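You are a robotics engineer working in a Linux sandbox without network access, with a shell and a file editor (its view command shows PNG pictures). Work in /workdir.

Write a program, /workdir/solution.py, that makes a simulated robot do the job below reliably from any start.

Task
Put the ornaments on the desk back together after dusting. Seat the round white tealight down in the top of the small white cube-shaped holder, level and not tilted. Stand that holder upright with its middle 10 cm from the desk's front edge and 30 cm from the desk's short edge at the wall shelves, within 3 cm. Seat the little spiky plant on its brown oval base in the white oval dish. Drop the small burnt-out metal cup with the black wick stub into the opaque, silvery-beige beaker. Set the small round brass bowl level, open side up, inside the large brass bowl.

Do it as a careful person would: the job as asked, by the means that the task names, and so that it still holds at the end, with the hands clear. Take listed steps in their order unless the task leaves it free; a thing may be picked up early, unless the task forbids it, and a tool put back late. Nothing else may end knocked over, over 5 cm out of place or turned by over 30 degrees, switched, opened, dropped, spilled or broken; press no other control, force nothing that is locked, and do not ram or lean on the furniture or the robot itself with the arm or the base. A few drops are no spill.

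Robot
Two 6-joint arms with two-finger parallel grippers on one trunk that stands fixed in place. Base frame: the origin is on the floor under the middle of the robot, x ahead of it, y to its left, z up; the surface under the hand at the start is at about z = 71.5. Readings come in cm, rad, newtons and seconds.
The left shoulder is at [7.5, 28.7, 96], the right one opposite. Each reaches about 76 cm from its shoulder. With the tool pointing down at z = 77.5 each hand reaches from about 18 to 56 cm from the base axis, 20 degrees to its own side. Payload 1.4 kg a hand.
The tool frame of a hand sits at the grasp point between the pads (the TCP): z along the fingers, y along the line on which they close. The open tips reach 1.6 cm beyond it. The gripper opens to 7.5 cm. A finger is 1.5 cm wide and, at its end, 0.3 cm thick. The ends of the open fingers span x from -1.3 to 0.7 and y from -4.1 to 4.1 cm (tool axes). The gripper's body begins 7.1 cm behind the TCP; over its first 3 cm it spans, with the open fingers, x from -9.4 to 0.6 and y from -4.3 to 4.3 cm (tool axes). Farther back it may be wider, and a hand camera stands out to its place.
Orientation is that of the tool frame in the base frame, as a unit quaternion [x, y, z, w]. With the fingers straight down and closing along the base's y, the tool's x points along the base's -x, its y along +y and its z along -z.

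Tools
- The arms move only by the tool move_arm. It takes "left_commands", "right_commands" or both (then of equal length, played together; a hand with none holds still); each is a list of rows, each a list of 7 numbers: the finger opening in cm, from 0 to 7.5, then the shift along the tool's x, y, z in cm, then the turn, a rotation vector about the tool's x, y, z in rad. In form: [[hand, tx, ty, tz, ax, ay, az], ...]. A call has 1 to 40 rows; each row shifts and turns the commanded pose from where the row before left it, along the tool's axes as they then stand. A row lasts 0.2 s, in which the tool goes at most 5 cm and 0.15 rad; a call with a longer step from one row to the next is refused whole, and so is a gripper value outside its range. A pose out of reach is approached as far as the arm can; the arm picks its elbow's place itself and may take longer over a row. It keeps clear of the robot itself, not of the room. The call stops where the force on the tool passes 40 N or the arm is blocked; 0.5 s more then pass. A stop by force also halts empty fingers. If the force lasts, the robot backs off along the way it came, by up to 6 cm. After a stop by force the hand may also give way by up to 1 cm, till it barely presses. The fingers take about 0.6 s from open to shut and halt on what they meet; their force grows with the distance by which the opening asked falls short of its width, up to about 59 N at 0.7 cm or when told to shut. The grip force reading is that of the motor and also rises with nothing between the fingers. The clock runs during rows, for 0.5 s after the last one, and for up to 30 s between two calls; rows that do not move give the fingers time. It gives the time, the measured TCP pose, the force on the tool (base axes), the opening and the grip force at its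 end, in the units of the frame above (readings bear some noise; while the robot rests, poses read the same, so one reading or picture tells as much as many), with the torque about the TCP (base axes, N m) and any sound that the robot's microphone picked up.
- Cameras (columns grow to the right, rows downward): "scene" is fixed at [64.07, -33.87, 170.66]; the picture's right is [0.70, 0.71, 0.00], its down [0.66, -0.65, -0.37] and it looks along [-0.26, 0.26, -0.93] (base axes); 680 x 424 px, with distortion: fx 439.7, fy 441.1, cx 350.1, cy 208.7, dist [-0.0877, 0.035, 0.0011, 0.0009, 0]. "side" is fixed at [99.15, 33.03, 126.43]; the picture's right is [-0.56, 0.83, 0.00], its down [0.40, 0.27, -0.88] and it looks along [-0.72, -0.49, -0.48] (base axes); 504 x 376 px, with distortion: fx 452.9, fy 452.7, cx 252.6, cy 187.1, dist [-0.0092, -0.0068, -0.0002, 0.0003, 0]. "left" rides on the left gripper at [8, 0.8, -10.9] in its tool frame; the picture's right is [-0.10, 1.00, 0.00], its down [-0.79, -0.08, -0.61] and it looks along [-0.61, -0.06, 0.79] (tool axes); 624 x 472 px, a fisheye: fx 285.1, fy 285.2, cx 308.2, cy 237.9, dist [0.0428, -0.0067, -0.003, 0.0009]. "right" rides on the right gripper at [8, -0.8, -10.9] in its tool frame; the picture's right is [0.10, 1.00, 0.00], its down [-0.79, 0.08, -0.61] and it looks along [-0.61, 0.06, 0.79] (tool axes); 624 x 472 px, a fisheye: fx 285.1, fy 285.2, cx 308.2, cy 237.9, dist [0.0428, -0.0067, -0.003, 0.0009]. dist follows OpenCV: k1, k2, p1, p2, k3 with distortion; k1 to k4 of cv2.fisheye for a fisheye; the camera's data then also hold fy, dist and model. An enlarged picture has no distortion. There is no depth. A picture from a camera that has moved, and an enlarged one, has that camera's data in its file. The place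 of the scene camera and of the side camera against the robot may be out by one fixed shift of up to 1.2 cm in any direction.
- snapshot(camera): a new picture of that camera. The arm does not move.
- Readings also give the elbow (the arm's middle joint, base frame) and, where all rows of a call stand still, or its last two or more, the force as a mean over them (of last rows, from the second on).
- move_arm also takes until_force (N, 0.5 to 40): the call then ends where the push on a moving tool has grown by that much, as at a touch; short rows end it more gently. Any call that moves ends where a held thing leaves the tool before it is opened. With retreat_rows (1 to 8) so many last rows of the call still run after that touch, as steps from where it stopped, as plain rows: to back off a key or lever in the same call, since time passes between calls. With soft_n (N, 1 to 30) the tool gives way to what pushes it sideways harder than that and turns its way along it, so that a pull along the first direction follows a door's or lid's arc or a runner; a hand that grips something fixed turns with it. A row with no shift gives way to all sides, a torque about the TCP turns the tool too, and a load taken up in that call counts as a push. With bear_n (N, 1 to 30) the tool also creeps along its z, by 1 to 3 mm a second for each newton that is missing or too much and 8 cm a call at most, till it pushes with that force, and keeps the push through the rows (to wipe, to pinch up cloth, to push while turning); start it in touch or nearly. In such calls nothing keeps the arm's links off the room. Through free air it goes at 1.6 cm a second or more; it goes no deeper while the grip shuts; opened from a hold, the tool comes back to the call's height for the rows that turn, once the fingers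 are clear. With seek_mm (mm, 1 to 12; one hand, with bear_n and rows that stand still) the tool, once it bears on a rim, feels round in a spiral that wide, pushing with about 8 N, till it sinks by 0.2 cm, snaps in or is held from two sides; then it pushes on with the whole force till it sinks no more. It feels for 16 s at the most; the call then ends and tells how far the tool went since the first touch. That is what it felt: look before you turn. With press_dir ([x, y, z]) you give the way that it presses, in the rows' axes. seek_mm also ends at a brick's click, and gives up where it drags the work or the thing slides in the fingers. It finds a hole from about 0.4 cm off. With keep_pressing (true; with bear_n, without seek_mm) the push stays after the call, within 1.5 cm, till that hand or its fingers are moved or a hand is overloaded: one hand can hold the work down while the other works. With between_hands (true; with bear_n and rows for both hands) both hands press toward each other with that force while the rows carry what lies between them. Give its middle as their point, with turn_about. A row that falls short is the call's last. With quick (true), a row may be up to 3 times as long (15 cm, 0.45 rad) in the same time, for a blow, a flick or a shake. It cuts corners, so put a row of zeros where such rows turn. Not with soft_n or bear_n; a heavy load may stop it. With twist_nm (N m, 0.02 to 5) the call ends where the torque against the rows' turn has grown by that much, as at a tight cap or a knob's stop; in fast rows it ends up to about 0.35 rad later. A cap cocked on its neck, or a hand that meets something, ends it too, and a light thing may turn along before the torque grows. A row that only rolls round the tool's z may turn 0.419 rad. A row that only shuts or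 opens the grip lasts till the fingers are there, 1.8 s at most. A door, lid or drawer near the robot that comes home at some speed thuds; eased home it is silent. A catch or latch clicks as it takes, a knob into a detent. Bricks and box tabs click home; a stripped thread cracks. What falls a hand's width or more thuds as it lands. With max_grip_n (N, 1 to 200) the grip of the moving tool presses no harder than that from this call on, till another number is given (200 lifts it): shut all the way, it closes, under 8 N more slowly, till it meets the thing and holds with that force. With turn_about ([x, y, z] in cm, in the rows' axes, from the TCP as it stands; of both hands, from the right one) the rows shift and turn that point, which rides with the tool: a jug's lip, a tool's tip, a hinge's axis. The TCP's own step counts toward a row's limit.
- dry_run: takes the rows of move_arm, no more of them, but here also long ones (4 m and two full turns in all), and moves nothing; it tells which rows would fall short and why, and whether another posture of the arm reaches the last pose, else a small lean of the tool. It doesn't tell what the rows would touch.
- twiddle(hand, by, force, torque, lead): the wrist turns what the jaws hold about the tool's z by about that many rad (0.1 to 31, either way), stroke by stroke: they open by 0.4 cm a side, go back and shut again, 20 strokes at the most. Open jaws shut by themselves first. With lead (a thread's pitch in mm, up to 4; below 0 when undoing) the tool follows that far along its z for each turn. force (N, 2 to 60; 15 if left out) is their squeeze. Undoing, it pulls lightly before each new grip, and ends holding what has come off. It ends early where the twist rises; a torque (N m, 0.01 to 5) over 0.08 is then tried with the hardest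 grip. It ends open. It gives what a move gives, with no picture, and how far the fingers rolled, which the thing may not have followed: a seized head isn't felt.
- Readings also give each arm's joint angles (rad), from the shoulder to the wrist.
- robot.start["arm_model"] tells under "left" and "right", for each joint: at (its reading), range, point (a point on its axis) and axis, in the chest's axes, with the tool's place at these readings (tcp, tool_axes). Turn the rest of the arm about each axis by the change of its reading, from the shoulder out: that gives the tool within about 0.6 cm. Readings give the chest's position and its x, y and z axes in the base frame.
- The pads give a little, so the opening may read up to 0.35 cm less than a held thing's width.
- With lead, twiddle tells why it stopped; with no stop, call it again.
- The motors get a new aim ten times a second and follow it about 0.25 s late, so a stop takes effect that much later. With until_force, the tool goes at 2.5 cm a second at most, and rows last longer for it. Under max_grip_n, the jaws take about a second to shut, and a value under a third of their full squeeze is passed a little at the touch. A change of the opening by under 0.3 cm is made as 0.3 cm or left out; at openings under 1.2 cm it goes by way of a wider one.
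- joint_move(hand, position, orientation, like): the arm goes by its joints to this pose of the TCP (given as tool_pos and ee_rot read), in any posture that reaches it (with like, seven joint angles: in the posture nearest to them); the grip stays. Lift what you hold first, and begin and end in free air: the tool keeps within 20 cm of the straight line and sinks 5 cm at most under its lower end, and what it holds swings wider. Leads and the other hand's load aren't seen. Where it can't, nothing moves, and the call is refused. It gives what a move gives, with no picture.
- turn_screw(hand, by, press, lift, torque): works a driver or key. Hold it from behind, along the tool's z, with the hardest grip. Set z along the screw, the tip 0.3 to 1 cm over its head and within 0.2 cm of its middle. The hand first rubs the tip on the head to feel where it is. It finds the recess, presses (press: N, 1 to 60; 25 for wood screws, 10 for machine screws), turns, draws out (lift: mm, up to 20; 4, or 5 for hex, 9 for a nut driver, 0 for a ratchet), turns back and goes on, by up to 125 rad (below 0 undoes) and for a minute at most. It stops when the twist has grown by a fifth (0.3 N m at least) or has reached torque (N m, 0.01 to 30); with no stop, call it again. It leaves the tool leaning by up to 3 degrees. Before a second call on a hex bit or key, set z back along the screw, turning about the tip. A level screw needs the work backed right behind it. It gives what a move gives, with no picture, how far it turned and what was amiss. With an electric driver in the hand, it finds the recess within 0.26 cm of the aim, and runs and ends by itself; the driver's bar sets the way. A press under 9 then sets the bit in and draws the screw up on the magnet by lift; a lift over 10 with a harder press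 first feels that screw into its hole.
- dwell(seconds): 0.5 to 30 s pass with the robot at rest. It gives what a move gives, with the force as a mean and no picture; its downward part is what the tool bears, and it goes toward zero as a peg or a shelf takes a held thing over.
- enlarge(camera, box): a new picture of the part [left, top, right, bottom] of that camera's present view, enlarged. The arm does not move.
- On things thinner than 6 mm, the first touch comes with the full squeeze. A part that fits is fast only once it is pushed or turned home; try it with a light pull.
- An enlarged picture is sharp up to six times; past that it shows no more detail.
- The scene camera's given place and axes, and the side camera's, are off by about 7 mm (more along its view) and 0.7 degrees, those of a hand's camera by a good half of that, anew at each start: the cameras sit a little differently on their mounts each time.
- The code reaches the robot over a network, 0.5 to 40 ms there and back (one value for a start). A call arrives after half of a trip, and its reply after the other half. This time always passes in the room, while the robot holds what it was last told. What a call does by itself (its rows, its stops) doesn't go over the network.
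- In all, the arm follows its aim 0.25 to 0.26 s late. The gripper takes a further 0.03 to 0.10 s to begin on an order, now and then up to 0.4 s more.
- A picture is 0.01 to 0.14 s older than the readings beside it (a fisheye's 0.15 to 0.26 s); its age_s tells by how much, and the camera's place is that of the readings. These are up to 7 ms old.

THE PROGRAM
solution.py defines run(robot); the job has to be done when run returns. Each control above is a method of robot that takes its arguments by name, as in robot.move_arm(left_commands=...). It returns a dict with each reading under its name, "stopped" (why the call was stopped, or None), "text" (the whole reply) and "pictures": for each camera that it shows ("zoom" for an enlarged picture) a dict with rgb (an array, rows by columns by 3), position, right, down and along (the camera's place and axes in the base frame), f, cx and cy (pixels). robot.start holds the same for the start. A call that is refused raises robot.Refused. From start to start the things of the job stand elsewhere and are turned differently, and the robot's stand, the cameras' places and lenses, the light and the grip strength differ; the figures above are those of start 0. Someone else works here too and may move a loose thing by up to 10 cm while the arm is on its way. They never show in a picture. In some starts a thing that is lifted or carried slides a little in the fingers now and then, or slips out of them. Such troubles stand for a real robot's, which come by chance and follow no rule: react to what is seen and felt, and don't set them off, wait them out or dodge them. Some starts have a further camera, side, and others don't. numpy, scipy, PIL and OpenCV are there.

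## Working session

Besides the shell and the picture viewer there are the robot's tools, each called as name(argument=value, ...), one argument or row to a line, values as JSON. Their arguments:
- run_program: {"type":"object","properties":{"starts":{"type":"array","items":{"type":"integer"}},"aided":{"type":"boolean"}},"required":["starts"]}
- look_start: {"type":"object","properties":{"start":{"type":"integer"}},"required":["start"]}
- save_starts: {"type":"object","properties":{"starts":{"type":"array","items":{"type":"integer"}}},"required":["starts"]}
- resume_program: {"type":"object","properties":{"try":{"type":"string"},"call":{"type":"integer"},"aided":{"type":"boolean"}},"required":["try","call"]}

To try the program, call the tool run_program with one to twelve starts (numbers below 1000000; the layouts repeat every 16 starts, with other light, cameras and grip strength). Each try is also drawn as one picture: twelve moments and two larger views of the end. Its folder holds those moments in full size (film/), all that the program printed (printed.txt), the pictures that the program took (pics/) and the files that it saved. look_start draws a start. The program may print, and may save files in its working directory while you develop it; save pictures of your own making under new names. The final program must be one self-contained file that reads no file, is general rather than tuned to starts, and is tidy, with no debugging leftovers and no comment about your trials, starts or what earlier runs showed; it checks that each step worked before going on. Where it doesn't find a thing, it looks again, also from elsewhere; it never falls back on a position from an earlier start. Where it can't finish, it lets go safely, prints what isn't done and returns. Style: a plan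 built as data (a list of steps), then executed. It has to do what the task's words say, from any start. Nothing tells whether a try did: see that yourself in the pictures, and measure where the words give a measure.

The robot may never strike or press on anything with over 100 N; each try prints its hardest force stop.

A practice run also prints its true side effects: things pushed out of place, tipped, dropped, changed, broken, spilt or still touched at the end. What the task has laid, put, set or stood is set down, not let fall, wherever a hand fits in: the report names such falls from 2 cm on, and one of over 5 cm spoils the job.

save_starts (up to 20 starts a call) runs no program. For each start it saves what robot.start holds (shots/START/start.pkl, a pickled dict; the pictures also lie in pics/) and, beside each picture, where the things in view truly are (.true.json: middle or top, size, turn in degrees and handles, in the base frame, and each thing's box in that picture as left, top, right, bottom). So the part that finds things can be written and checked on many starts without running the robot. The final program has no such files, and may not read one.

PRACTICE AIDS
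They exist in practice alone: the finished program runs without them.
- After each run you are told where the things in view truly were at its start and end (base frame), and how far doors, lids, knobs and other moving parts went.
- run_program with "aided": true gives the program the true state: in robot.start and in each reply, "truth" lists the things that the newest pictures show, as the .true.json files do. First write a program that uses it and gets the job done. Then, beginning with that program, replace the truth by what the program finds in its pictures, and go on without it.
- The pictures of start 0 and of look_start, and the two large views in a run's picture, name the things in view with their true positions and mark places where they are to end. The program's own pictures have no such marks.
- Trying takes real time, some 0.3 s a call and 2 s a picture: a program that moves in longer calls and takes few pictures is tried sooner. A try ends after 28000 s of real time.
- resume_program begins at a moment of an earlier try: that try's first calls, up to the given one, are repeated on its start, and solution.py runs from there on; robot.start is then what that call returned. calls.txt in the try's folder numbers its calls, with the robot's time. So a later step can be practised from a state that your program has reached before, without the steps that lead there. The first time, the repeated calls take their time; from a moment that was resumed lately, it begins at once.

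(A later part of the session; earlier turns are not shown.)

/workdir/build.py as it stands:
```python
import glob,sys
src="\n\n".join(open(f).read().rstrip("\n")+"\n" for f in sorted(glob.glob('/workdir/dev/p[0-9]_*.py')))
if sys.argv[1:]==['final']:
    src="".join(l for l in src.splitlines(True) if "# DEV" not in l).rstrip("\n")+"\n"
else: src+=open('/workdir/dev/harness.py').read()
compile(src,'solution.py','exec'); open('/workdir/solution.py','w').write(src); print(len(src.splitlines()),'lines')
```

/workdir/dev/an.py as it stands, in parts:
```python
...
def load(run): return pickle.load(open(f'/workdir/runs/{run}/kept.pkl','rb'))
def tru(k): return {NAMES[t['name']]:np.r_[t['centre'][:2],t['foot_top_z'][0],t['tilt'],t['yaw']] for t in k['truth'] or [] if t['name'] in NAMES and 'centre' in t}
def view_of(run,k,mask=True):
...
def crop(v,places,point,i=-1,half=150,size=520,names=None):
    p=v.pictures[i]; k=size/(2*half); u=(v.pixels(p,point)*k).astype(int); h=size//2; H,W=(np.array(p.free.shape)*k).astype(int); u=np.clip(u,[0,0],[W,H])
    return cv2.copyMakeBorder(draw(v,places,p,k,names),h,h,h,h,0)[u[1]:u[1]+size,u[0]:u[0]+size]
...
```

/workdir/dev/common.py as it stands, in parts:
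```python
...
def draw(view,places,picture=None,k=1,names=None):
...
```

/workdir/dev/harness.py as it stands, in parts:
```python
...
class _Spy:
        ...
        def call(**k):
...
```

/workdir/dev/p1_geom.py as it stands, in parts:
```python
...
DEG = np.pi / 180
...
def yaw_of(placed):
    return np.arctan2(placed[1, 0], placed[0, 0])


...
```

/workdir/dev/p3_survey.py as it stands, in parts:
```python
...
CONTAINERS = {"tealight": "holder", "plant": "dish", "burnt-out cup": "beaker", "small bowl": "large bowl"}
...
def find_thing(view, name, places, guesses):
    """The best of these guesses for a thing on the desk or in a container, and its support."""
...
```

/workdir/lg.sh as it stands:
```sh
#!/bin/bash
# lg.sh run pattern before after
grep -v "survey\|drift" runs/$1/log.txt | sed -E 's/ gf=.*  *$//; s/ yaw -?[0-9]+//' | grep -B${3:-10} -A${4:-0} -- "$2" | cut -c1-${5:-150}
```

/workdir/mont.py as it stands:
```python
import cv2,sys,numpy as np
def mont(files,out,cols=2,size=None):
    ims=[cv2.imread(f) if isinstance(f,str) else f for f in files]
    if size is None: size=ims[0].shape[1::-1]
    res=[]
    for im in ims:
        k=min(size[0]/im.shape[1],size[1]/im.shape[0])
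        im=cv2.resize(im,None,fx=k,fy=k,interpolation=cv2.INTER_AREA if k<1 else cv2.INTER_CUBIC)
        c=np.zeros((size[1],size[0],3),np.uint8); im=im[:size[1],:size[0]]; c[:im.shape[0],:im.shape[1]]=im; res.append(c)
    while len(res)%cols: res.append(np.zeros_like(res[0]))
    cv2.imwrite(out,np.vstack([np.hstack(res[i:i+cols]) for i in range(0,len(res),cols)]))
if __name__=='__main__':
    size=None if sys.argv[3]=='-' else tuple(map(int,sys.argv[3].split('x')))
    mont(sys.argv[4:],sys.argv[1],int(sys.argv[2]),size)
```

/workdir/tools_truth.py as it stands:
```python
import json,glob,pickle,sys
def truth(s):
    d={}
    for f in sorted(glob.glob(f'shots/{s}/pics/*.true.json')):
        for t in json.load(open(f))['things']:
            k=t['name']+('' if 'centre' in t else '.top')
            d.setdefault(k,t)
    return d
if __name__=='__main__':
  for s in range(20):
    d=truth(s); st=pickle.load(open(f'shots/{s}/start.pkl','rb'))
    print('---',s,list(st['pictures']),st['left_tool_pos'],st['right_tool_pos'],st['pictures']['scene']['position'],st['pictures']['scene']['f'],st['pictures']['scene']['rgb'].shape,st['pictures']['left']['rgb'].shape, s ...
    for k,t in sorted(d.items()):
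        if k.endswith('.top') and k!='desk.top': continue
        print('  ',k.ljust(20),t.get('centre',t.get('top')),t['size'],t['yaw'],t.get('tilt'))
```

View /workdir/runs/010_start37/film.png

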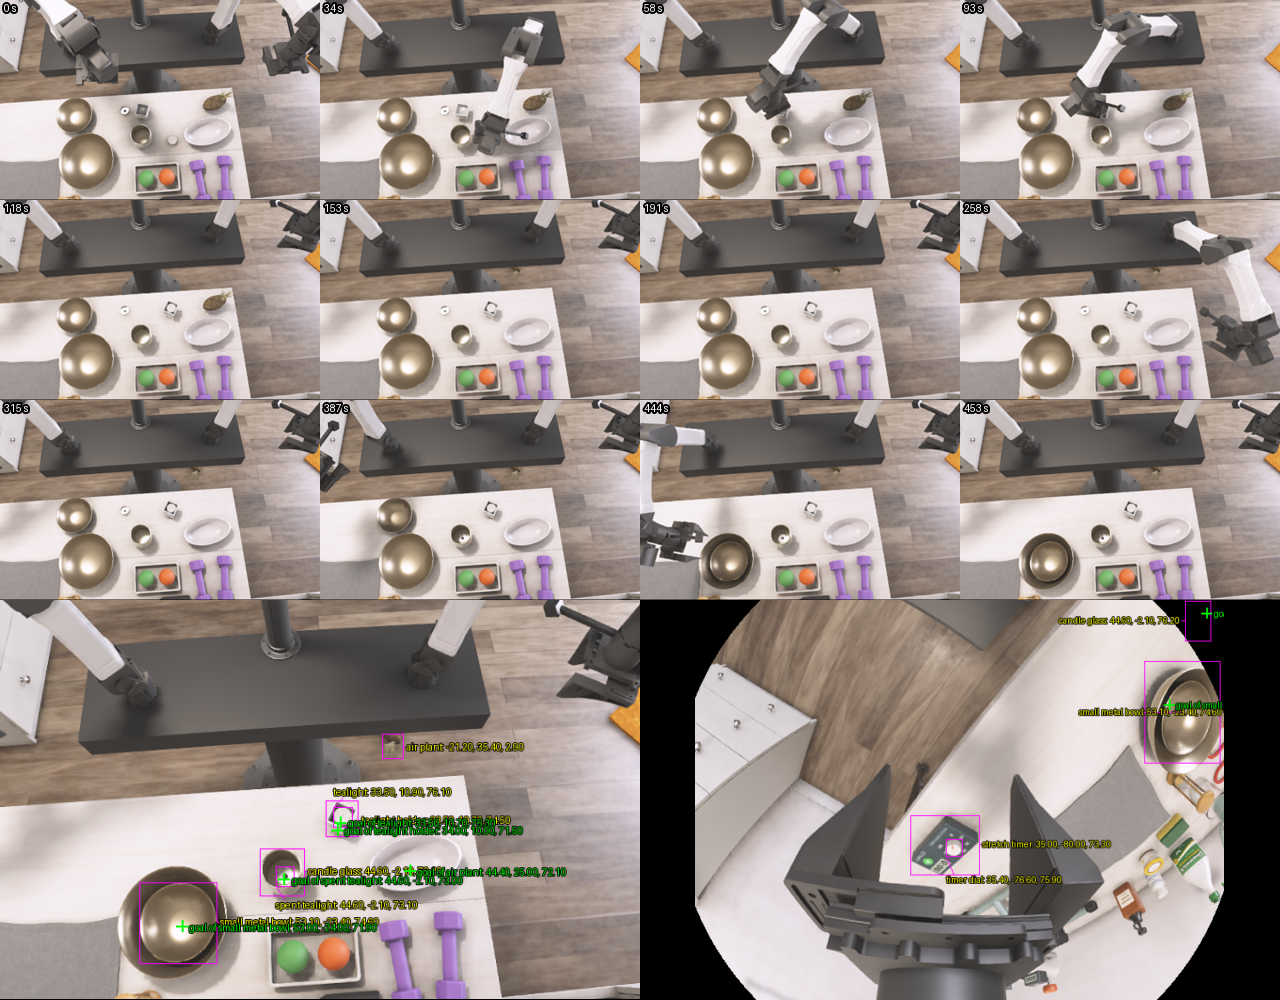

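```bash
cd /workdir && cat dev/t17.py && python dev/t17.py 010_start37:100 010_start37:102 && python - <<'EOF'
import sys; sys.path.insert(0,'/workdir/dev')
from an import *
for k in load('010_start37'):
    if 88<=k['n']<=112:
        T=tru(k); print(k['n'],k['tag'],T.get('plant'), k['places'].get('plant',np.eye(4))[:3,3], round(yaw_of(k['places'].get('plant',np.eye(4)))/DEG), k['arm'] and (k['arm']['tool'][:3,3], k['arm']['tool'][:3,:3].T))
EOF
sed -n '95,104p' runs/010_start37/calls.txt | cut -c1-200
```

```text
from an import *
# overlays: args run:n[:thing] ...
ims=[]
for arg in sys.argv[1:]:
    run,n,*name=arg.split(':'); K=load(run); k=[q for q in K if q['n']<=int(n)][-1]; v=view_of(run,k); pl=dict(k['places'])
    for m,h in (k['arm']['load'] if k['arm'] else {}).items(): pl[m]=k['arm']['tool']@h
    if name:
        nm=[x for x in pl if x.startswith(name[0])][0]
        ims.append(crop(v,pl,pl[nm][:3,3]+UP,half=int(name[1]) if name[1:] else 150,size=480))
    else: ims.append(cv2.resize(draw(v,pl),(640,480)))
W=max(i.shape[1] for i in ims); ims=[cv2.copyMakeBorder(i,0,0,0,W-i.shape[1],0) for i in ims]
mont(ims,'pics/a.png',3 if W<500 else 2)
88 look [ 32.   30.   71.5   0.  105. ] [31.31 29.9  71.5 ] 105 (array([33.87,  5.66, 90.95]), array([[ 0.08,  1.  , -0.04],
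       [ 1.  , -0.07,  0.03],
       [ 0.03, -0.04, -1.  ]]))
89 down [ 32.   30.   71.5   0.  105. ] [31.31 29.9  71.5 ] 105 (array([33.87,  5.66, 90.95]), array([[ 0.08,  1.  , -0.04],
       [ 1.  , -0.07,  0.03],
       [ 0.03, -0.04, -1.  ]]))
97 survey [ 32.   30.   71.5   0.  105. ] [31.32 29.89 71.5 ] 105 None
100 look [ 32.   30.   71.5   0.  105. ] [31.38 29.82 71.5 ] 105 (array([31.87, 30.27, 88.91]), array([[-0.27,  0.95,  0.13],
       [ 0.96,  0.27,  0.01],
       [-0.03,  0.13, -0.99]]))
112 survey [-21.2  35.4  -1.7  77.   50. ] [0. 0. 0.] 0 None
95 117.7 s enlarge
96 117.7 s enlarge
97 117.7 s enlarge
98 123.9 s move_arm
99 129.7 s move_arm
100 129.7 s snapshot
101 134.2 s move_arm
102 134.2 s snapshot
103 136.1 s move_arm
104 139.0 s move_arm
```

```bash
cd /workdir && ls runs/010_start37/pics | sed -n '1,400p' | tr '\n' ' ' | cut -c1-900; python - <<'EOF'
import sys,glob; sys.path.insert(0,'/workdir/dev')
from an import *
run='010_start37'
k=[q for q in load(run) if q['n']==100][0]
files=[f for f in sorted(glob.glob(f'/workdir/runs/{run}/pics/*.png')) if not os.path.basename(f).startswith('000')]
i=k['pics'][0]['index']-1; print(files[i-1:i+3])
v=view_of(run,k)
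ims=[cv2.resize(draw(v,k['places']),(640,480))]+[cv2.resize(cv2.imread(f)[...,::-1],(640,480)) for f in files[i+1:i+2]]
mont(ims,'pics/a.png',2)
EOF
```

```text
000_left.json 000_left.png 000_right.json 000_right.png 000_scene.json 000_scene.png 000_side.json 000_side.png 004_scene.json 004_scene.png 005_zoom.json 005_zoom.png 006_zoom.json 006_zoom.png 007_zoom.json 007_zoom.png 008_zoom.json 008_zoom.png 009_zoom.json 009_zoom.png 010_zoom.json 010_zoom.png 015_left.json 015_left.png 017_left.json 017_left.png 021_left.json 021_left.png 022_zoom.json 022_zoom.png 024_left.json 024_left.png 025_zoom.json 025_zoom.png 028_left.json 028_left.png 030_left.json 030_left.png 034_left.json 034_left.png 035_zoom.json 035_zoom.png 038_left.json 038_left.png 039_zoom.json 039_zoom.png 046_left.json 046_left.png 047_zoom.json 047_zoom.png 055_left.json 055_left.png 056_zoom.json 056_zoom.png 062_left.json 062_left.png 063_zoom.json 063_zoom.png 066_scene.json 066_scene.png 067_zoom.json 067_zoom.png 068_zoom.json 068_zoom.png 069_zoom.json 069_zoom.png 0
['/workdir/runs/010_start37/pics/115_zoom.png', '/workdir/runs/010_start37/pics/119_left.png', '/workdir/runs/010_start37/pics/122_left.png', '/workdir/runs/010_start37/pics/127_scene.png']
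```

View /workdir/pics/a.png

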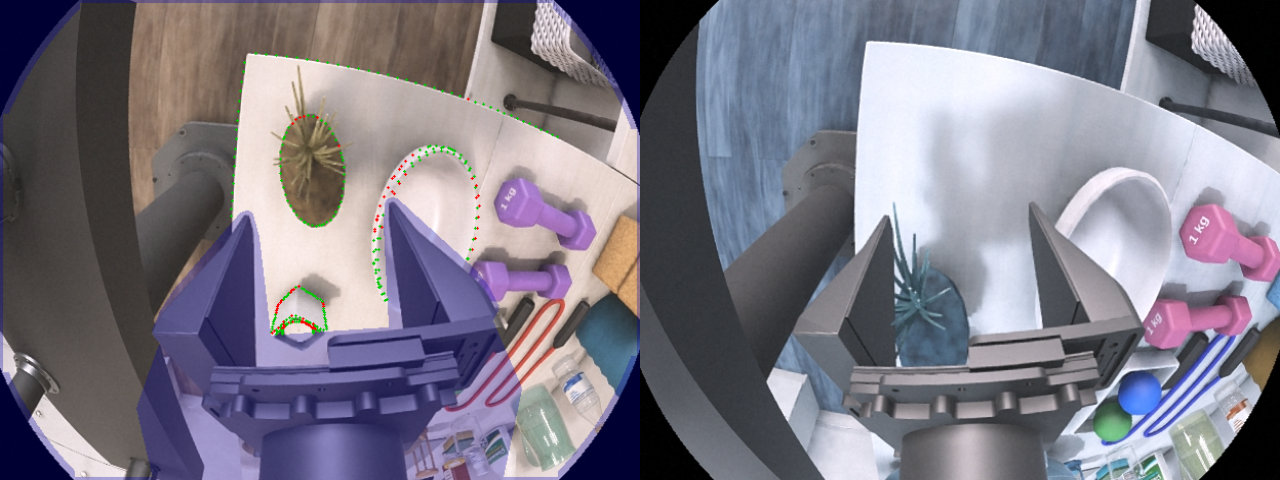

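```bash
cd /workdir && ./lg.sh 010_start37 "TROUBLE the plant is not where" 0 6 220; ls runs/010_start37/film | tr '\n' ' '; grep -i -n "thud\|sound\|hear" runs/010_start37/log.txt runs/010_start37/printed.txt runs/010_start37/calls.txt | head; ls runs/010_start37
```

```text
#102 134s TROUBLE the plant is not where it was
   m103 l n=1 g=7.5 d=[0. 0. 0.] pos=[31.65, 30.0, 79.89] F=[0.3, 0.6, 1.0] gap=7.5
   m104 l n=12 g=7.5 d=[ 1.36  0.04 -8.39] pos=[31.19, 30.14, 87.57] F=[0.2, -0.2, -2.0] gap=7.5
   m105 l n=26 g=7.5 d=[ 14.37  14.92 -12.89] pos=[18.18, 52.06, 102.06] F=[0.1, -1.6, -1.0] gap=7.5
   m113 l n=1 g=7.5 d=[0. 0. 0.] pos=[18.18, 52.07, 102.06] F=[0.3, -1.4, -1.1] gap=7.5
   m114 l n=12 g=7.5 d=[  6.73 -18.72  14.76] pos=[30.42, 35.97, 87.99] F=[-0.4, 0.0, 1.4] gap=7.5
#115 156s locate [0.81 0.81] {dish:0.82 holde:0.62}
00_0s.png 01_34s.png 02_58s.png 03_93s.png 04_118s.png 05_153s.png 06_191s.png 07_258s.png 08_315s.png 09_387s.png 10_444s.png 11_453s.png calls.txt
film
film.png
kept.pkl
log.txt
pics
printed.txt
solution.py
```

```bash
cd /workdir && echo 23; tail -32 runs/010_start23/log.txt | grep -v "^    \|survey" | cut -c1-170; echo 25; ./lg.sh 010_start25 "TROUBLE" 9 0 170; echo 45;  ./lg.sh 010_start45 "TROUBLE" 14 0 170
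```

```text
23
  File "solution.py", line 1464, in reach_for
  File "solution.py", line 1407, in close_in
  File "solution.py", line 1397, in look
  File "solution.py", line 1199, in look
  File "solution.py", line 1184, in check
  File "solution.py", line 1107, in find_near
  File "solution.py", line 625, in guesses
  File "solution.py", line 604, in drawings
  File "solution.py", line 589, in matches
ValueError: negative dimensions are not allowed

#17 30s real 61.39 cpu 9.39
25
#124 174s grip right 3 6.93
#124 174s grip right 3 6.93
   m125 r n=1 g=7.5 d=[0. 0. 0.] pos=[18.17, -52.09, 102.04] F=[-0.5, 1.6, -0.7] gap=7.5
   m126 r n=33 g=7.5 d=[-12.03  21.14  24.91] pos=[30.66, -14.83, 82.85] F=[-2.5, -1.0, 0.9] gap=7.5
#127 190s locate [0.44 0.75] {desk:0.71 dish:0.83 beake:0.79 burnt:0.65}
   m128 r n=7 g=5.8 d=[ 2.59 -0.49  4.34] pos=[31.53, -14.9, 78.12] F=[0.1, 1.3, 2.1] gap=5.71
   m129 r n=2 g=5.8 d=[0.52 0.5  0.08] pos=[31.19, -15.44, 77.7] F=[0.5, 0.8, 1.4] gap=5.71
#130 194s locate [0.53 0.53 0.53 0.53] {small:0.95 dish:0.65 beake:0.80 burnt:0.04}
#130 194s find_near burnt-out cup 0.00 None
#130 194s TROUBLE the burnt-out cup is not where it was
45
   m131 l n=36 g=7.5 d=[ -8.   -36.05  29.57] pos=[36.4, -2.38, 82.3] F=[-0.2, 0.3, 2.0] gap=7.49
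#132 192s locate [0.19 0.79] {desk:0.73 large:0.66 small:0.92 beake:0.83 burnt:0.85}
   m133 l n=6 g=5.8 d=[0.67 0.08 4.47] pos=[36.52, -4.63, 78.41] F=[0.5, 0.2, 2.0] gap=5.69
#134 195s locate [0.75 0.75] {desk:0.42 large:0.81 small:0.87 beake:0.74 burnt:0.79}
#134 195s close_in 13 [-0.4  -0.07  0.23] 0.49
   m135 l n=5 g=5.8 d=[ 1.9  -0.31  2.33] pos=[36.34, -4.71, 75.14] F=[-0.5, 2.2, 2.7] gap=5.69
   m136 l n=2 g=5.8 d=[ 0.33 -0.22  0.38] pos=[36.42, -4.88, 74.75] F=[-0.5, 1.2, 2.8] gap=5.69
   m137 l n=2 g=5.8 d=[ 0.21 -0.3  -0.03] pos=[36.29, -4.89, 74.66] F=[0.5, 1.0, 3.4] gap=5.69
   m138 l n=2 g=5.8 d=[ 0.16 -0.17 -0.1 ] pos=[36.26, -4.88, 74.67] F=[1.4, -1.0, 2.0] gap=5.69
   m139 l n=2 g=5.8 d=[ 0.15 -0.14 -0.09] pos=[36.25, -4.88, 74.68] F=[2.6, -1.5, 1.7] gap=5.69
   m140 l n=2 g=5.8 d=[ 0.16 -0.13 -0.09] pos=[36.25, -4.86, 74.67] F=[1.7, -1.0, 1.0] gap=5.69
#141 202s locate [0.73 0.73] {desk:0.64 large:0.63 small:0.89 beake:0.68 burnt:0.79}
#142 202s close_in 13 [-0.1   0.2   0.09] 1.88
   m143 l n=1 g=0.0 d=[0. 0. 0.] pos=[35.99, -4.8, 74.66] F=[0.2, -0.1, 2.6] gap=4.84
#143 208s TROUBLE the fingers close to 4.8 cm, which is not the burnt-out cup
```

```bash
cd /workdir && cat > dev/t18.py <<'EOF'
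from an import *
# raw pictures by call number: args run:call[:offset]; finds the file by counting pictures in calls.txt
ims=[]
for arg in sys.argv[1:]:
    run,n=arg.split(':'); L=[l.split() for l in open(f'/workdir/runs/{run}/calls.txt') if l[0].isdigit()]
    files=[f for f in sorted(glob.glob(f'/workdir/runs/{run}/pics/*.png')) if not os.path.basename(f).startswith('000')]
    k=sum(1 for l in L if int(l[0])<=int(n) and l[3] in('snapshot','enlarge'))
    ims.append(cv2.resize(cv2.imread(files[k-1])[...,::-1],(560,420))); print(files[k-1])
mont(ims,'pics/a.png',3 if len(ims)>4 else 2)
EOF
grep -n "def mont" -A8 dev/common.py; grep -v "survey\|drift" runs/010_start23/log.txt | head -22 | cut -c1-170; python dev/t18.py 010_start23:17 010_start25:130 010_start45:141 010_start45:142
```

```text
   m1 l n=17 g=7.5 d=[-6.18 36.92  0.92] pos=[17.67, 51.93, 102.11] F=[-2.1, -3.5, -2.9] gap=7.5 gf=0.0  
   m2 r n=18 g=7.5 d=[-12.52 -40.17  -1.85] pos=[17.85, -51.95, 102.08] F=[-1.0, 3.2, -2.1] gap=7.5 gf=0.0  
#9 8s grip left 3 6.07
#9 8s grip left 3 6.07
   m10 l n=1 g=7.5 d=[0. 0. 0.] pos=[17.69, 51.98, 102.14] F=[-0.6, -3.3, -1.9] gap=7.5 gf=0.2  
   m11 l n=24 g=7.5 d=[-15.16 -45.93  21.81] pos=[53.07, 7.27, 87.24] F=[-1.0, 0.3, 1.8] gap=7.5 gf=0.1  
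#12 21s locate [0.80 0.80] {large:0.92 small:0.90 beake:0.81 teali:0.75}
   m13 l n=11 g=5.8 d=[ 3.25 -0.4   8.41] pos=[53.11, 6.75, 78.08] F=[-2.7, 2.0, 0.8] gap=5.79 gf=0.0  
#14 26s locate [0.57 0.57] {small:0.57 dish:0.70 beake:0.17 teali:0.78}
#14 26s find_near beaker 0.35 [48.74  2.92 71.5 ] yaw 0 tilt 0.0
#14 26s close_in 13 [ 0.29 -0.25 -0.75] 1.29
   m15 l n=5 g=5.8 d=[0.94 0.   2.86] pos=[53.31, 6.52, 75.08] F=[-1.2, 0.0, 1.5] gap=5.79 gf=0.0  
   m16 l n=3 g=5.8 d=[0.61 0.05 1.64] pos=[53.4, 6.49, 73.35] F=[1.3, -0.5, 1.0] gap=5.79 gf=0.1  
#17 30s locate [0.40 0.38 0.29 0.35] {dish:0.86 beake:0.12 teali:0.70}
#17 30s Traceback (most recent call last):
  File "solution.py", line 1632, in run
    try: _run(_Spy(robot))
         ~~~~^^^^^^^^^^^^^
  File "solution.py", line 1588, in run
    job.do(step)
    ~~~~~~^^^^^^
  File "solution.py", line 1544, in do
/workdir/runs/010_start23/pics/021_left.png
/workdir/runs/010_start25/pics/154_right.png
/workdir/runs/010_start45/pics/165_left.png
/workdir/runs/010_start45/pics/166_zoom.png
```

View /workdir/pics/a.png

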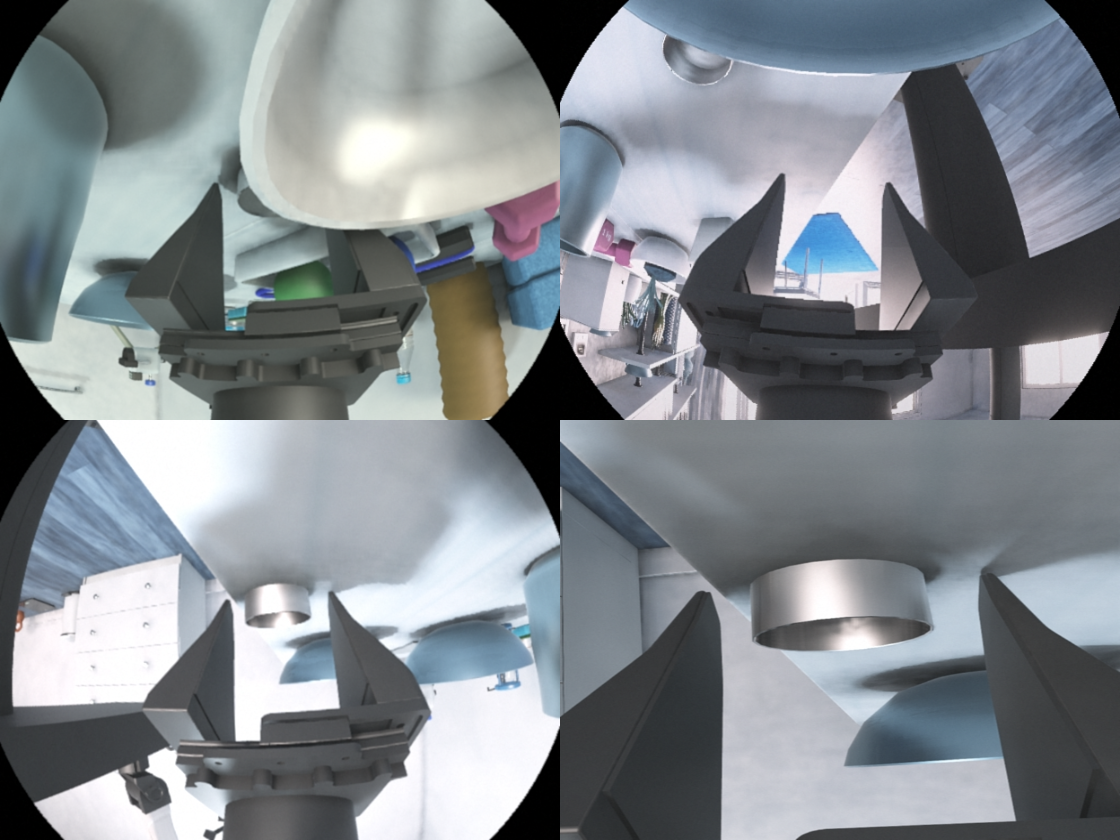

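```bash
cd /workdir && sed -i 's/cv2.imread(files\[k-1\])\[...,::-1\]/cv2.imread(files[k-1])/' dev/t18.py && cat > solution.py <<'EOF'
import numpy as np
def show(tag, r):
    for t in r.get("truth") or []:
        if t["name"] == "air plant": print(tag, r["t"], t.get("centre"), t.get("tilt"), t.get("yaw"), r["left_tool_pos"])
def run(robot):
    show("start", robot.start)
    show("side", robot.snapshot(camera="side"))
    robot.dwell(seconds=1.0)
    show("scene", robot.snapshot(camera="scene"))
    show("left", robot.snapshot(camera="left"))
    for i in range(4):
        robot.move_arm(left_commands=[[7.5, 1.36 / 12, 0, -8.39 / 12, 0, 0, 0]] * 3)
        show("up", robot.snapshot(camera="left"))
    show("side", robot.snapshot(camera="side"))
EOF
```

```text
(no output)
```

resume_program(
  try="010_start37",
  call=102,
  aided=true,
)

```text
start 37: the program crashed; ended at 134 s after 1 calls; force stops 0; side effects: air plant is still touched; picture: runs/011_start37/film.png
truly, at the start (base frame, cm): tealight middle [46.3, 10.5, 72.3], turned 78.0 degrees; tealight holder top [33.5, -1.5, 75.3], turned -16.0 degrees; tealight holder middle [33.5, -1.5, 74.5], turned -16.0 degrees; air plant middle [32.0, 30.0, 77.2], turned 105.0 degrees; white dish top [44.4, 25.0, 72.1], turned -80.0 degrees; spent tealight middle [31.8, -9.5, 72.3], turned -116.0 degrees; candle glass middle [44.6, -2.1, 76.2], turned -37.0 degrees; small metal bowl middle [33.5, -30.5, 74.2], turned 89.0 degrees; metal bowl top [53.0, -24.0, 71.9], turned -90.0 degrees; oval dish middle [44.4, 25.0, 74.3], turned -80.0 degrees; large metal bowl middle [53.0, -24.0, 75.2], turned -90.0 degrees
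truly, at the end (base frame, cm): tealight middle [33.5, 10.9, 76.1], turned 111.0 degrees; tealight holder top [33.5, 10.7, 75.3], turned -29.0 degrees; tealight holder middle [33.5, 10.7, 74.5], turned -29.0 degrees; desk top [66.5, -35.0, 71.5], turned -90.0 degrees; air plant middle [30.7, 20.9, 77.8], turned 102.0 degrees; white dish top [44.4, 25.0, 72.1], turned -80.0 degrees; spent tealight middle [31.8, -9.5, 72.3], turned -116.0 degrees; candle glass middle [44.6, -2.1, 76.2], turned -37.0 degrees; small metal bowl middle [33.5, -30.5, 74.2], turned 89.0 degrees; metal bowl top [53.0, -24.0, 71.9], turned -90.0 degrees; oval dish middle [44.4, 25.0, 74.3], turned -80.0 degrees; dumbbell middle [63.0, 30.0, 74.1], turned -6.0 degrees; dumbbell middle [64.0, 20.0, 74.1], turned 5.0 degrees; massage ball middle [61.0, 7.0, 75.2], turned -90.0 degrees; timer dial middle [35.4, -76.6, 75.9], turned to 0.0 degrees (shut 0.0, open 270.0); ball tray middle [61.0, 3.0, 73.0], turned -90.0 degrees
truly, parts that move: timer dial turns from 0 (shut) to 270 (open) degrees: 0 at the start, 0 to 0 on the way, 0 at the end
start 134.2 [30.7, 20.9, 77.8] 43 102.0 [31.66, 29.99, 79.93]
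Traceback (most recent call last):
  File "solution.py", line 7, in run
    show("side", robot.snapshot(camera="side"))
    ~~~~^^^^^^^^^^^^^^^^^^^^^^^^^^^^^^^^^^^^^^^
  File "solution.py", line 4, in show
    if t["name"] == "air plant": print(tag, r["t"], t.get("centre"), t.get("tilt"), t.get("yaw"), r["left_tool_pos"])
                                            ~^^^^^
KeyError: 't'
```

```bash
cd /workdir && python build.py; echo 27; ./lg.sh 010_start27 "TROUBLE" 4 14 150 | grep -v "^   m"; echo 40; ./lg.sh 010_start40 "TROUBLE" 8 6 170; echo 35;  ./lg.sh 010_start35 "TROUBLE" 3 4 130; python dev/t18.py 010_start27:185 010_start40:177 010_start28:249 010_start28:248
```

```text
1635 lines
27
#184 236s locate [0.28 0.76] {large:0.91 small:0.88 dish:0.79 beake:0.75 holde:0.71 burnt:0.55}
#185 236s find_near burnt-out cup 0.18 [48.02  0.19 72.05] tilt 1.7
#185 236s TROUBLE the burnt-out cup is not seen at its place
#198 256s locate [0.68 0.78] {beake:0.79}
#199 256s find_near burnt-out cup 0.98 [48.06 -2.35 72.28] tilt 1.8
#207 261s grip right 3 7.46
#207 261s grip right 3 7.46
#210 273s locate [0.82 0.82] {desk:0.80 large:0.88 small:0.86 beake:0.75}
40
   m171 r n=33 g=7.5 d=[-11.99  26.89  30.  ] pos=[38.81, -10.3, 82.07] F=[-3.0, -1.3, 1.3] gap=7.5
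#172 208s locate [0.39 0.75] {desk:0.51 large:0.75 dish:0.79 beake:0.79 holde:0.70 burnt:0.81}
   m173 r n=7 g=5.8 d=[2.08 0.38 5.35] pos=[38.33, -8.38, 76.79] F=[-2.7, -1.2, 2.3] gap=5.8
#174 211s locate [0.74 0.75] {desk:0.68 beake:0.60 holde:0.72 burnt:0.88}
#174 211s close_in 13 [ 0.1  -0.06 -0.09] 0.98
   m175 r n=5 g=5.8 d=[ 1.98 -0.11  2.26] pos=[38.58, -8.31, 73.92] F=[-1.4, -0.9, 2.5] gap=5.8
   m176 r n=3 g=5.8 d=[0.89 0.14 0.84] pos=[38.55, -8.4, 72.77] F=[-0.3, -0.3, 1.7] gap=5.8
#177 214s locate [0.16 0.20 0.20 0.23] {}
#177 214s TROUBLE the right hand's view does not match the map
   m178 r n=1 g=5.8 d=[0. 0. 0.] pos=[38.55, -8.4, 72.77] F=[0.1, -0.2, 2.8] gap=5.8
   m179 r n=9 g=5.8 d=[-3.56  0.01 -4.19] pos=[37.91, -8.61, 77.13] F=[-0.7, -0.2, -2.3] gap=5.8
   m180 r n=33 g=5.8 d=[ 12.45 -24.64 -35.26] pos=[18.14, -51.79, 102.29] F=[-2.3, 2.9, -2.6] gap=5.8
#190 225s grip left 5 5.13
#190 225s grip left 5 5.13
   m191 l n=1 g=7.5 d=[0. 0. 0.] pos=[18.21, 52.25, 101.75] F=[0.7, 0.8, -0.7] gap=7.5
35
#170 276s locate [0.83 0.83] {desk:0.95 large:0.84 dish:0.84 holde:0.79}
#170 276s load small bowl [0.89 0.84 0.84] [ 0.85 -4.62  7.75] tilt 155.7
   m171 r n=26 g=0.0 d=[ -8.66 -14.23   5.32] pos=[33.26, -16.36, 85.12] F=[-1.1, -2.1, -0.8] gap=0.0
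#171 277s TROUBLE the right arm stopped on its way (stopped in row 5 (right hand): the held thing left the tool; the commanded pos
   m172 r n=3 g=0.0 d=[0. 0. 0.] pos=[33.27, -16.39, 85.1] F=[0.6, -0.2, 0.0] gap=0.0
   m173 r n=1 g=1.6 d=[0. 0. 0.] pos=[33.28, -16.41, 85.1] F=[0.1, 0.8, -0.1] gap=1.6
   m174 r n=9 g=1.6 d=[-0.55 -0.71 -5.34] pos=[32.75, -15.22, 89.84] F=[0.0, -1.5, -1.3] gap=1.6
   m175 r n=19 g=1.6 d=[ -1.64 -38.89  -4.3 ] pos=[17.78, -51.6, 101.77] F=[-0.1, 3.4, -1.9] gap=1.6
--
#192 309s locate [0.72 0.72] {desk:0.85 dish:0.67 beake:0.73 holde:0.70}
#192 309s load small bowl [0.83 0.80 0.80] [0.46 4.55 7.77] tilt 155.5
   m193 r n=27 g=0.0 d=[-12.5    9.08   3.46] pos=[34.15, -28.58, 86.08] F=[-1.3, 0.1, -2.9] gap=0.0
#193 310s TROUBLE the right arm stopped on its way (stopped in row 6 (right hand): the held thing left the tool; the commanded pos
   m194 r n=3 g=0.0 d=[0. 0. 0.] pos=[34.16, -28.59, 86.05] F=[-0.2, -0.1, 0.0] gap=0.0
   m195 r n=1 g=1.6 d=[0. 0. 0.] pos=[34.16, -28.62, 86.05] F=[-0.8, 0.0, -0.5] gap=1.6
   m196 r n=9 g=1.6 d=[-0.64  0.7  -5.33] pos=[34.31, -29.6, 90.93] F=[-0.4, 1.1, -2.0] gap=1.6
   m197 r n=18 g=1.6 d=[  4.17 -23.42 -15.57] pos=[18.05, -51.85, 102.17] F=[-0.7, 3.2, -2.7] gap=1.6
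/workdir/runs/010_start27/pics/214_zoom.png
/workdir/runs/010_start40/pics/203_right.png
/workdir/runs/010_start28/pics/282_zoom.png
/workdir/runs/010_start28/pics/281_right.png
```

View /workdir/pics/a.png

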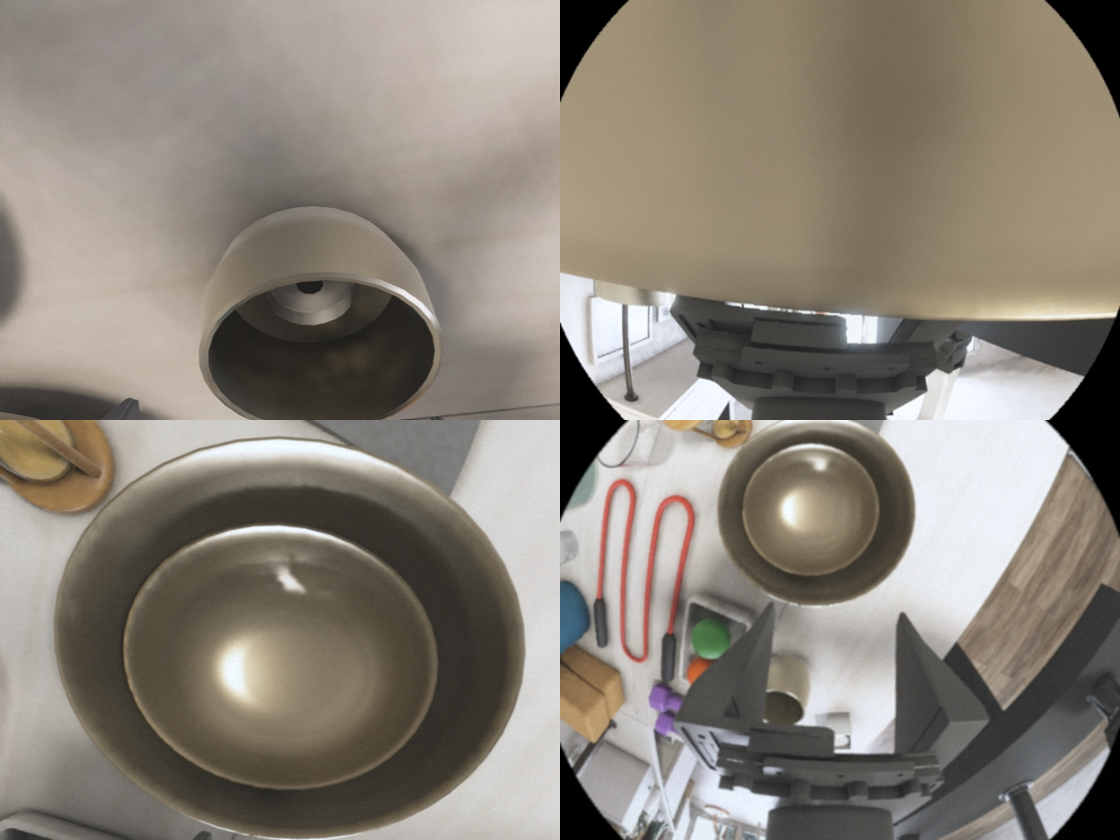

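```bash
cd /workdir && python - <<'EOF'
import glob,re,collections
n=0; 
for f in sorted(glob.glob('runs/009_*/log.txt')+glob.glob('runs/010_*/log.txt')):
    for l in open(f):
        if ' locate ' in l:
            n+=1
            low=[(a,float(b)) for a,b in re.findall(r'(\w+):([\d.]+)',l) if float(b)<0.33]
            if low: print(f[5:-8],l.strip()[:150])
print(n)
EOF
cat > dev/t19.py <<'EOF'
from an import *
run,n=sys.argv[1].split(':'); name=sys.argv[2]
k=[q for q in load(run) if q['n']<=int(n)][-1]; v=view_of(run,k); pl=dict(k['places']); c=CONTAINERS[name]
print(k['tag'],k['n'],pl[c][:3,3],pl[name][:3,3],'eye',v.camera[:3,3], tru(k).get(name), tru(k).get(c))
others={a:b for a,b in pl.items() if a!=name}
print(find_thing(v,name,others,[pl[c]]))
mont([crop(v,pl,pl[name][:3,3],half=250,size=560),cv2.resize(draw(v,pl),(740,560))[:,90:650]],'pics/a.png',2)
EOF
python dev/t19.py 010_start27:185 "burnt-out cup"; ./lg.sh 010_start27 "TROUBLE" 14 0 150
```

```text
009_start1 #38 56s locate [0.54 0.55] {small:0.77 beake:0.63 burnt:0.96 teali:0.22}
009_start1 #41 61s locate [0.58 0.63] {large:0.63 dish:0.20 beake:0.83 teali:0.61}
009_start1 #43 66s locate [0.64 0.64] {large:0.57 dish:0.20 beake:0.82 teali:0.68}
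009_start1 #45 70s locate [0.64 0.64] {large:0.57 dish:0.22 beake:0.85 teali:0.67}
009_start1 #47 74s locate [0.63 0.64] {large:0.62 dish:0.22 beake:0.84 teali:0.64}
009_start14 #121 166s locate [0.66 0.66] {desk:0.94 small:0.90 dish:0.83 plant:0.07 burnt:0.82}
010_start20 #108 128s locate [0.63 0.63] {large:0.77 small:0.79 dish:0.61 beake:0.59 plant:0.28 burnt:0.77}
010_start20 #115 136s locate [0.64 0.65] {large:0.81 dish:0.66 beake:0.63 plant:0.24 burnt:0.80}
010_start20 #121 143s locate [0.65 0.65] {large:0.77 small:0.78 dish:0.61 beake:0.69 plant:0.25 burnt:0.79}
010_start22 #131 193s locate [0.59 0.69] {desk:0.91 small:0.86 dish:0.82 beake:0.02 holde:0.78 burnt:0.83}
010_start22 #135 200s locate [0.69 0.69] {desk:0.91 small:0.81 beake:0.08 holde:0.84 burnt:0.76}
010_start22 #141 207s locate [0.75 0.74] {small:0.93 beake:0.06 holde:0.85 burnt:0.82}
010_start22 #144 211s locate [0.70 0.70] {small:0.91 beake:0.06 holde:0.83 burnt:0.80}
010_start22 #147 214s locate [0.68 0.68] {desk:0.87 small:0.85 beake:0.08 holde:0.86}
010_start22 #150 225s locate [0.39 0.54 0.53 0.49] {large:0.82 small:0.83 beake:0.09}
010_start23 #14 26s locate [0.57 0.57] {small:0.57 dish:0.70 beake:0.17 teali:0.78}
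010_start23 #17 30s locate [0.40 0.38 0.29 0.35] {dish:0.86 beake:0.12 teali:0.70}
010_start25 #96 138s locate [0.65 0.65] {desk:0.80 small:0.86 holde:0.60 plant:0.28 burnt:0.86}
010_start25 #98 141s locate [0.69 0.69] {desk:0.79 small:0.87 holde:0.65 plant:0.27 burnt:0.88}
010_start25 #130 194s locate [0.53 0.53 0.53 0.53] {small:0.95 dish:0.65 beake:0.80 burnt:0.04}
010_start28 #18 27s locate [0.59 0.59] {desk:0.84 large:0.84 small:0.85 dish:0.61 holde:0.52 plant:0.59 burnt:0.70 teali:0.02}
010_start28 #147 178s locate [0.59 0.58] {small:0.48 dish:0.74 holde:0.74 burnt:0.27}
010_start33 #102 128s locate [0.68 0.74] {dish:0.83 beake:0.30 holde:0.85 plant:0.65}
010_start35 #12 26s locate [0.60 0.60] {desk:0.90 dish:0.84 holde:0.85 plant:0.53 burnt:0.85 teali:0.08}
010_start37 #102 134s locate [0.43 0.43 0.44 0.43] {desk:0.99 dish:0.74 plant:0.08}
1022
down 185 [48.05 -2.54 71.5 ] [48.06 -2.58 72.3 ] eye [38.56 -1.88 97.42] [ 50.1  -4.1  72.3   0.  131. ] [50.1 -4.  71.5  0.  91. ]
(array([[ 1.  , -0.  ,  0.02, 47.57],
       [-0.  ,  1.  ,  0.06, -3.06],
       [-0.02, -0.06,  1.  , 72.33],
       [ 0.  ,  0.  ,  0.  ,  1.  ]]), np.float64(0.1792667840273125))
#174 225s close_in 13 [-0.07  0.02 -0.07] 0.97
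   m175 r n=2 g=0.0 d=[0.2  0.02 0.46] pos=[50.13, -4.82, 83.8] F=[-2.1, -1.1, 1.7] gap=3.66
   m176 r n=2 g=0.0 d=[0.21 0.02 0.45] pos=[50.19, -4.78, 83.43] F=[-0.7, -0.9, 1.5] gap=3.66
   m177 r n=2 g=0.0 d=[0.25 0.02 0.44] pos=[50.05, -4.86, 82.78] F=[-0.2, 0.0, 1.3] gap=3.66
   m178 r n=2 g=0.0 d=[0.14 0.03 0.4 ] pos=[50.03, -4.84, 82.42] F=[-1.1, 0.0, 2.2] gap=3.66
#179 229s locate [0.78 0.78] {desk:0.72 large:0.89 dish:0.79 beake:0.75 holde:0.76}
#179 229s load burnt-out cup [0.83 0.79 0.80] [0.35 0.05 1.67] tilt 157.6
#179 229s close_in 13 [-0.01  0.04 -0.08] 0.54
   m180 r n=1 g=5.0 d=[0. 0. 0.] pos=[50.03, -4.84, 82.41] F=[0.3, 0.3, 1.6] gap=4.96
   m181 r n=9 g=5.0 d=[-2.07 -0.01 -5.1 ] pos=[50.07, -4.86, 86.2] F=[0.6, 0.4, -1.3] gap=4.96
   m182 r n=1 g=7.5 d=[0. 0. 0.] pos=[50.08, -4.86, 86.21] F=[0.2, 0.3, -1.4] gap=7.47
   m183 r n=26 g=7.5 d=[-0.26 -1.04 -1.32] pos=[49.23, -5.72, 86.82] F=[2.5, 1.8, -1.2] gap=7.47
#184 236s locate [0.28 0.76] {large:0.91 small:0.88 dish:0.79 beake:0.75 holde:0.71 burnt:0.55}
#185 236s find_near burnt-out cup 0.18 [48.02  0.19 72.05] tilt 1.7
#185 236s TROUBLE the burnt-out cup is not seen at its place
```

View /workdir/pics/a.png

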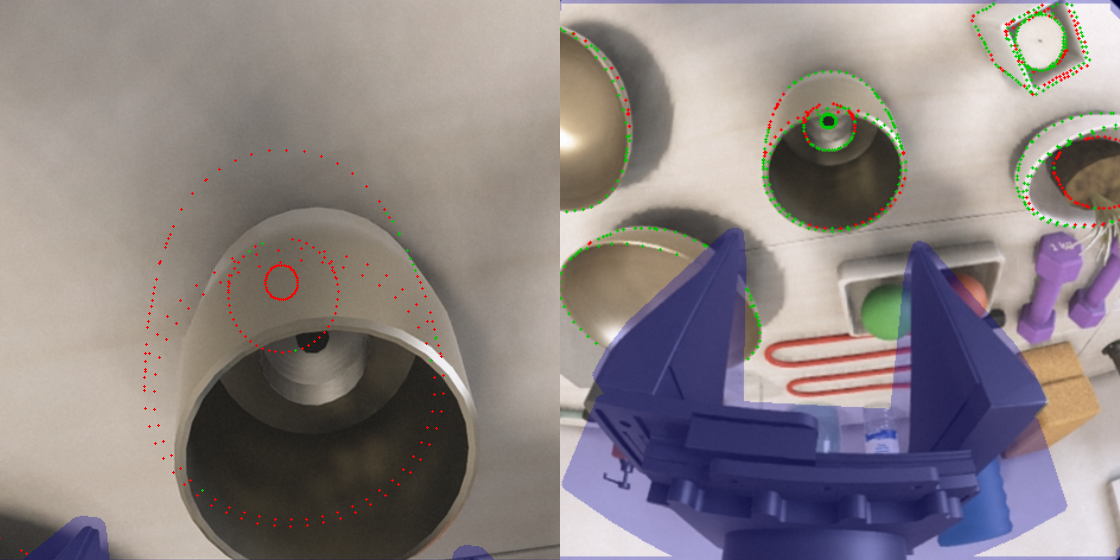

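```bash
cd /workdir && cat > solution.py <<'EOF'
def run(robot):
    print(robot.start["left_finger_gap"], robot.start["left_finger_force"], robot.start["left_force"])
    for i in range(3):
        r = robot.move_arm(left_commands=[[0, 0, 0, 0, 0, 0, 0]] * 3)
        print("wait", r["left_finger_gap"], r["left_finger_force"], r["left_force"], r["left_tool_pos"])
    for i in range(4):
        r = robot.move_arm(left_commands=[[0, -0.1, 0, -0.15, 0, 0, 0]] + [[0, 0, 0, 0, 0, 0, 0]] * 2)
        print("up", r["left_finger_gap"], r["left_finger_force"], r["left_force"], r["left_tool_pos"])
EOF
```

```text
(no output)
```

resume_program(
  try="010_start45",
  call=143,
)

```text
start 45: the program ran to its end; ended at 217 s after 7 calls; force stops 0; side effects: spent tealight is still touched; picture: runs/012_start45/film.png
truly, at the start (base frame, cm): tealight middle [43.8, -4.3, 72.3], turned 103.0 degrees; tealight holder top [37.3, 6.5, 75.3], turned 90.0 degrees; tealight holder middle [37.3, 6.5, 74.5], turned 90.0 degrees; desk top [76.5, -35.0, 71.5], turned -90.0 degrees; air plant middle [42.0, 27.2, 77.2], turned -141.0 degrees; white dish top [55.0, 20.0, 72.1], turned -90.0 degrees; spent tealight middle [36.6, -3.3, 72.3], turned -5.0 degrees; candle glass middle [56.1, 1.0, 76.2], turned -76.0 degrees; small metal bowl middle [42.5, -24.0, 74.2], turned -90.0 degrees; metal bowl top [63.0, -24.0, 71.9], turned -90.0 degrees; oval dish middle [55.0, 20.0, 74.3], turned -90.0 degrees
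truly, at the end (base frame, cm): tealight middle [44.3, 10.1, 76.1], turned -87.0 degrees; tealight holder top [44.3, 10.0, 75.3], turned 61.0 degrees; tealight holder middle [44.3, 10.0, 74.5], turned 61.0 degrees; desk top [76.5, -35.0, 71.5], turned -90.0 degrees; air plant middle [55.5, 19.7, 77.8], turned -86.0 degrees; white dish top [55.0, 20.0, 72.1], turned -90.0 degrees; spent tealight middle [35.8, -3.1, 72.3], turned -6.0 degrees; candle glass middle [56.1, 1.0, 76.2], turned -76.0 degrees; small metal bowl middle [42.5, -24.0, 74.2], turned -90.0 degrees; metal bowl top [63.0, -24.0, 71.9], turned -90.0 degrees; oval dish middle [55.0, 20.0, 74.3], turned -90.0 degrees; large metal bowl middle [63.0, -24.0, 75.2], turned -90.0 degrees; massage ball middle [71.0, -1.0, 75.2], turned -90.0 degrees; ball tray middle [71.0, 3.0, 73.0], turned -90.0 degrees; massage ball middle [71.0, 7.0, 75.2], turned -90.0 degrees; dumbbell middle [74.0, 20.0, 74.1], turned 5.0 degrees
truly, parts that move: timer dial turns from 0 (shut) to 270 (open) degrees: 0 at the start, 0 to 0 on the way, 0 at the end
4.84 5.0 [0.3, -0.6, 1.4]
wait 4.84 4.1 [0.6, -0.2, 1.0] [35.98, -4.8, 74.67]
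wait 4.84 4.8 [0.7, -1.4, 1.6] [35.98, -4.8, 74.67]
wait 4.84 4.2 [1.1, -0.4, 1.8] [35.98, -4.8, 74.67]
up 4.56 7.6 [1.0, -1.1, 1.0] [35.88, -4.75, 74.68]
up 4.17 5.2 [1.5, -1.8, -0.1] [35.71, -4.77, 74.69]
up 3.9 7.3 [1.0, -1.4, -0.7] [35.63, -4.74, 74.72]
up 3.71 5.7 [1.6, -2.1, -0.2] [35.5, -4.57, 74.74]
```

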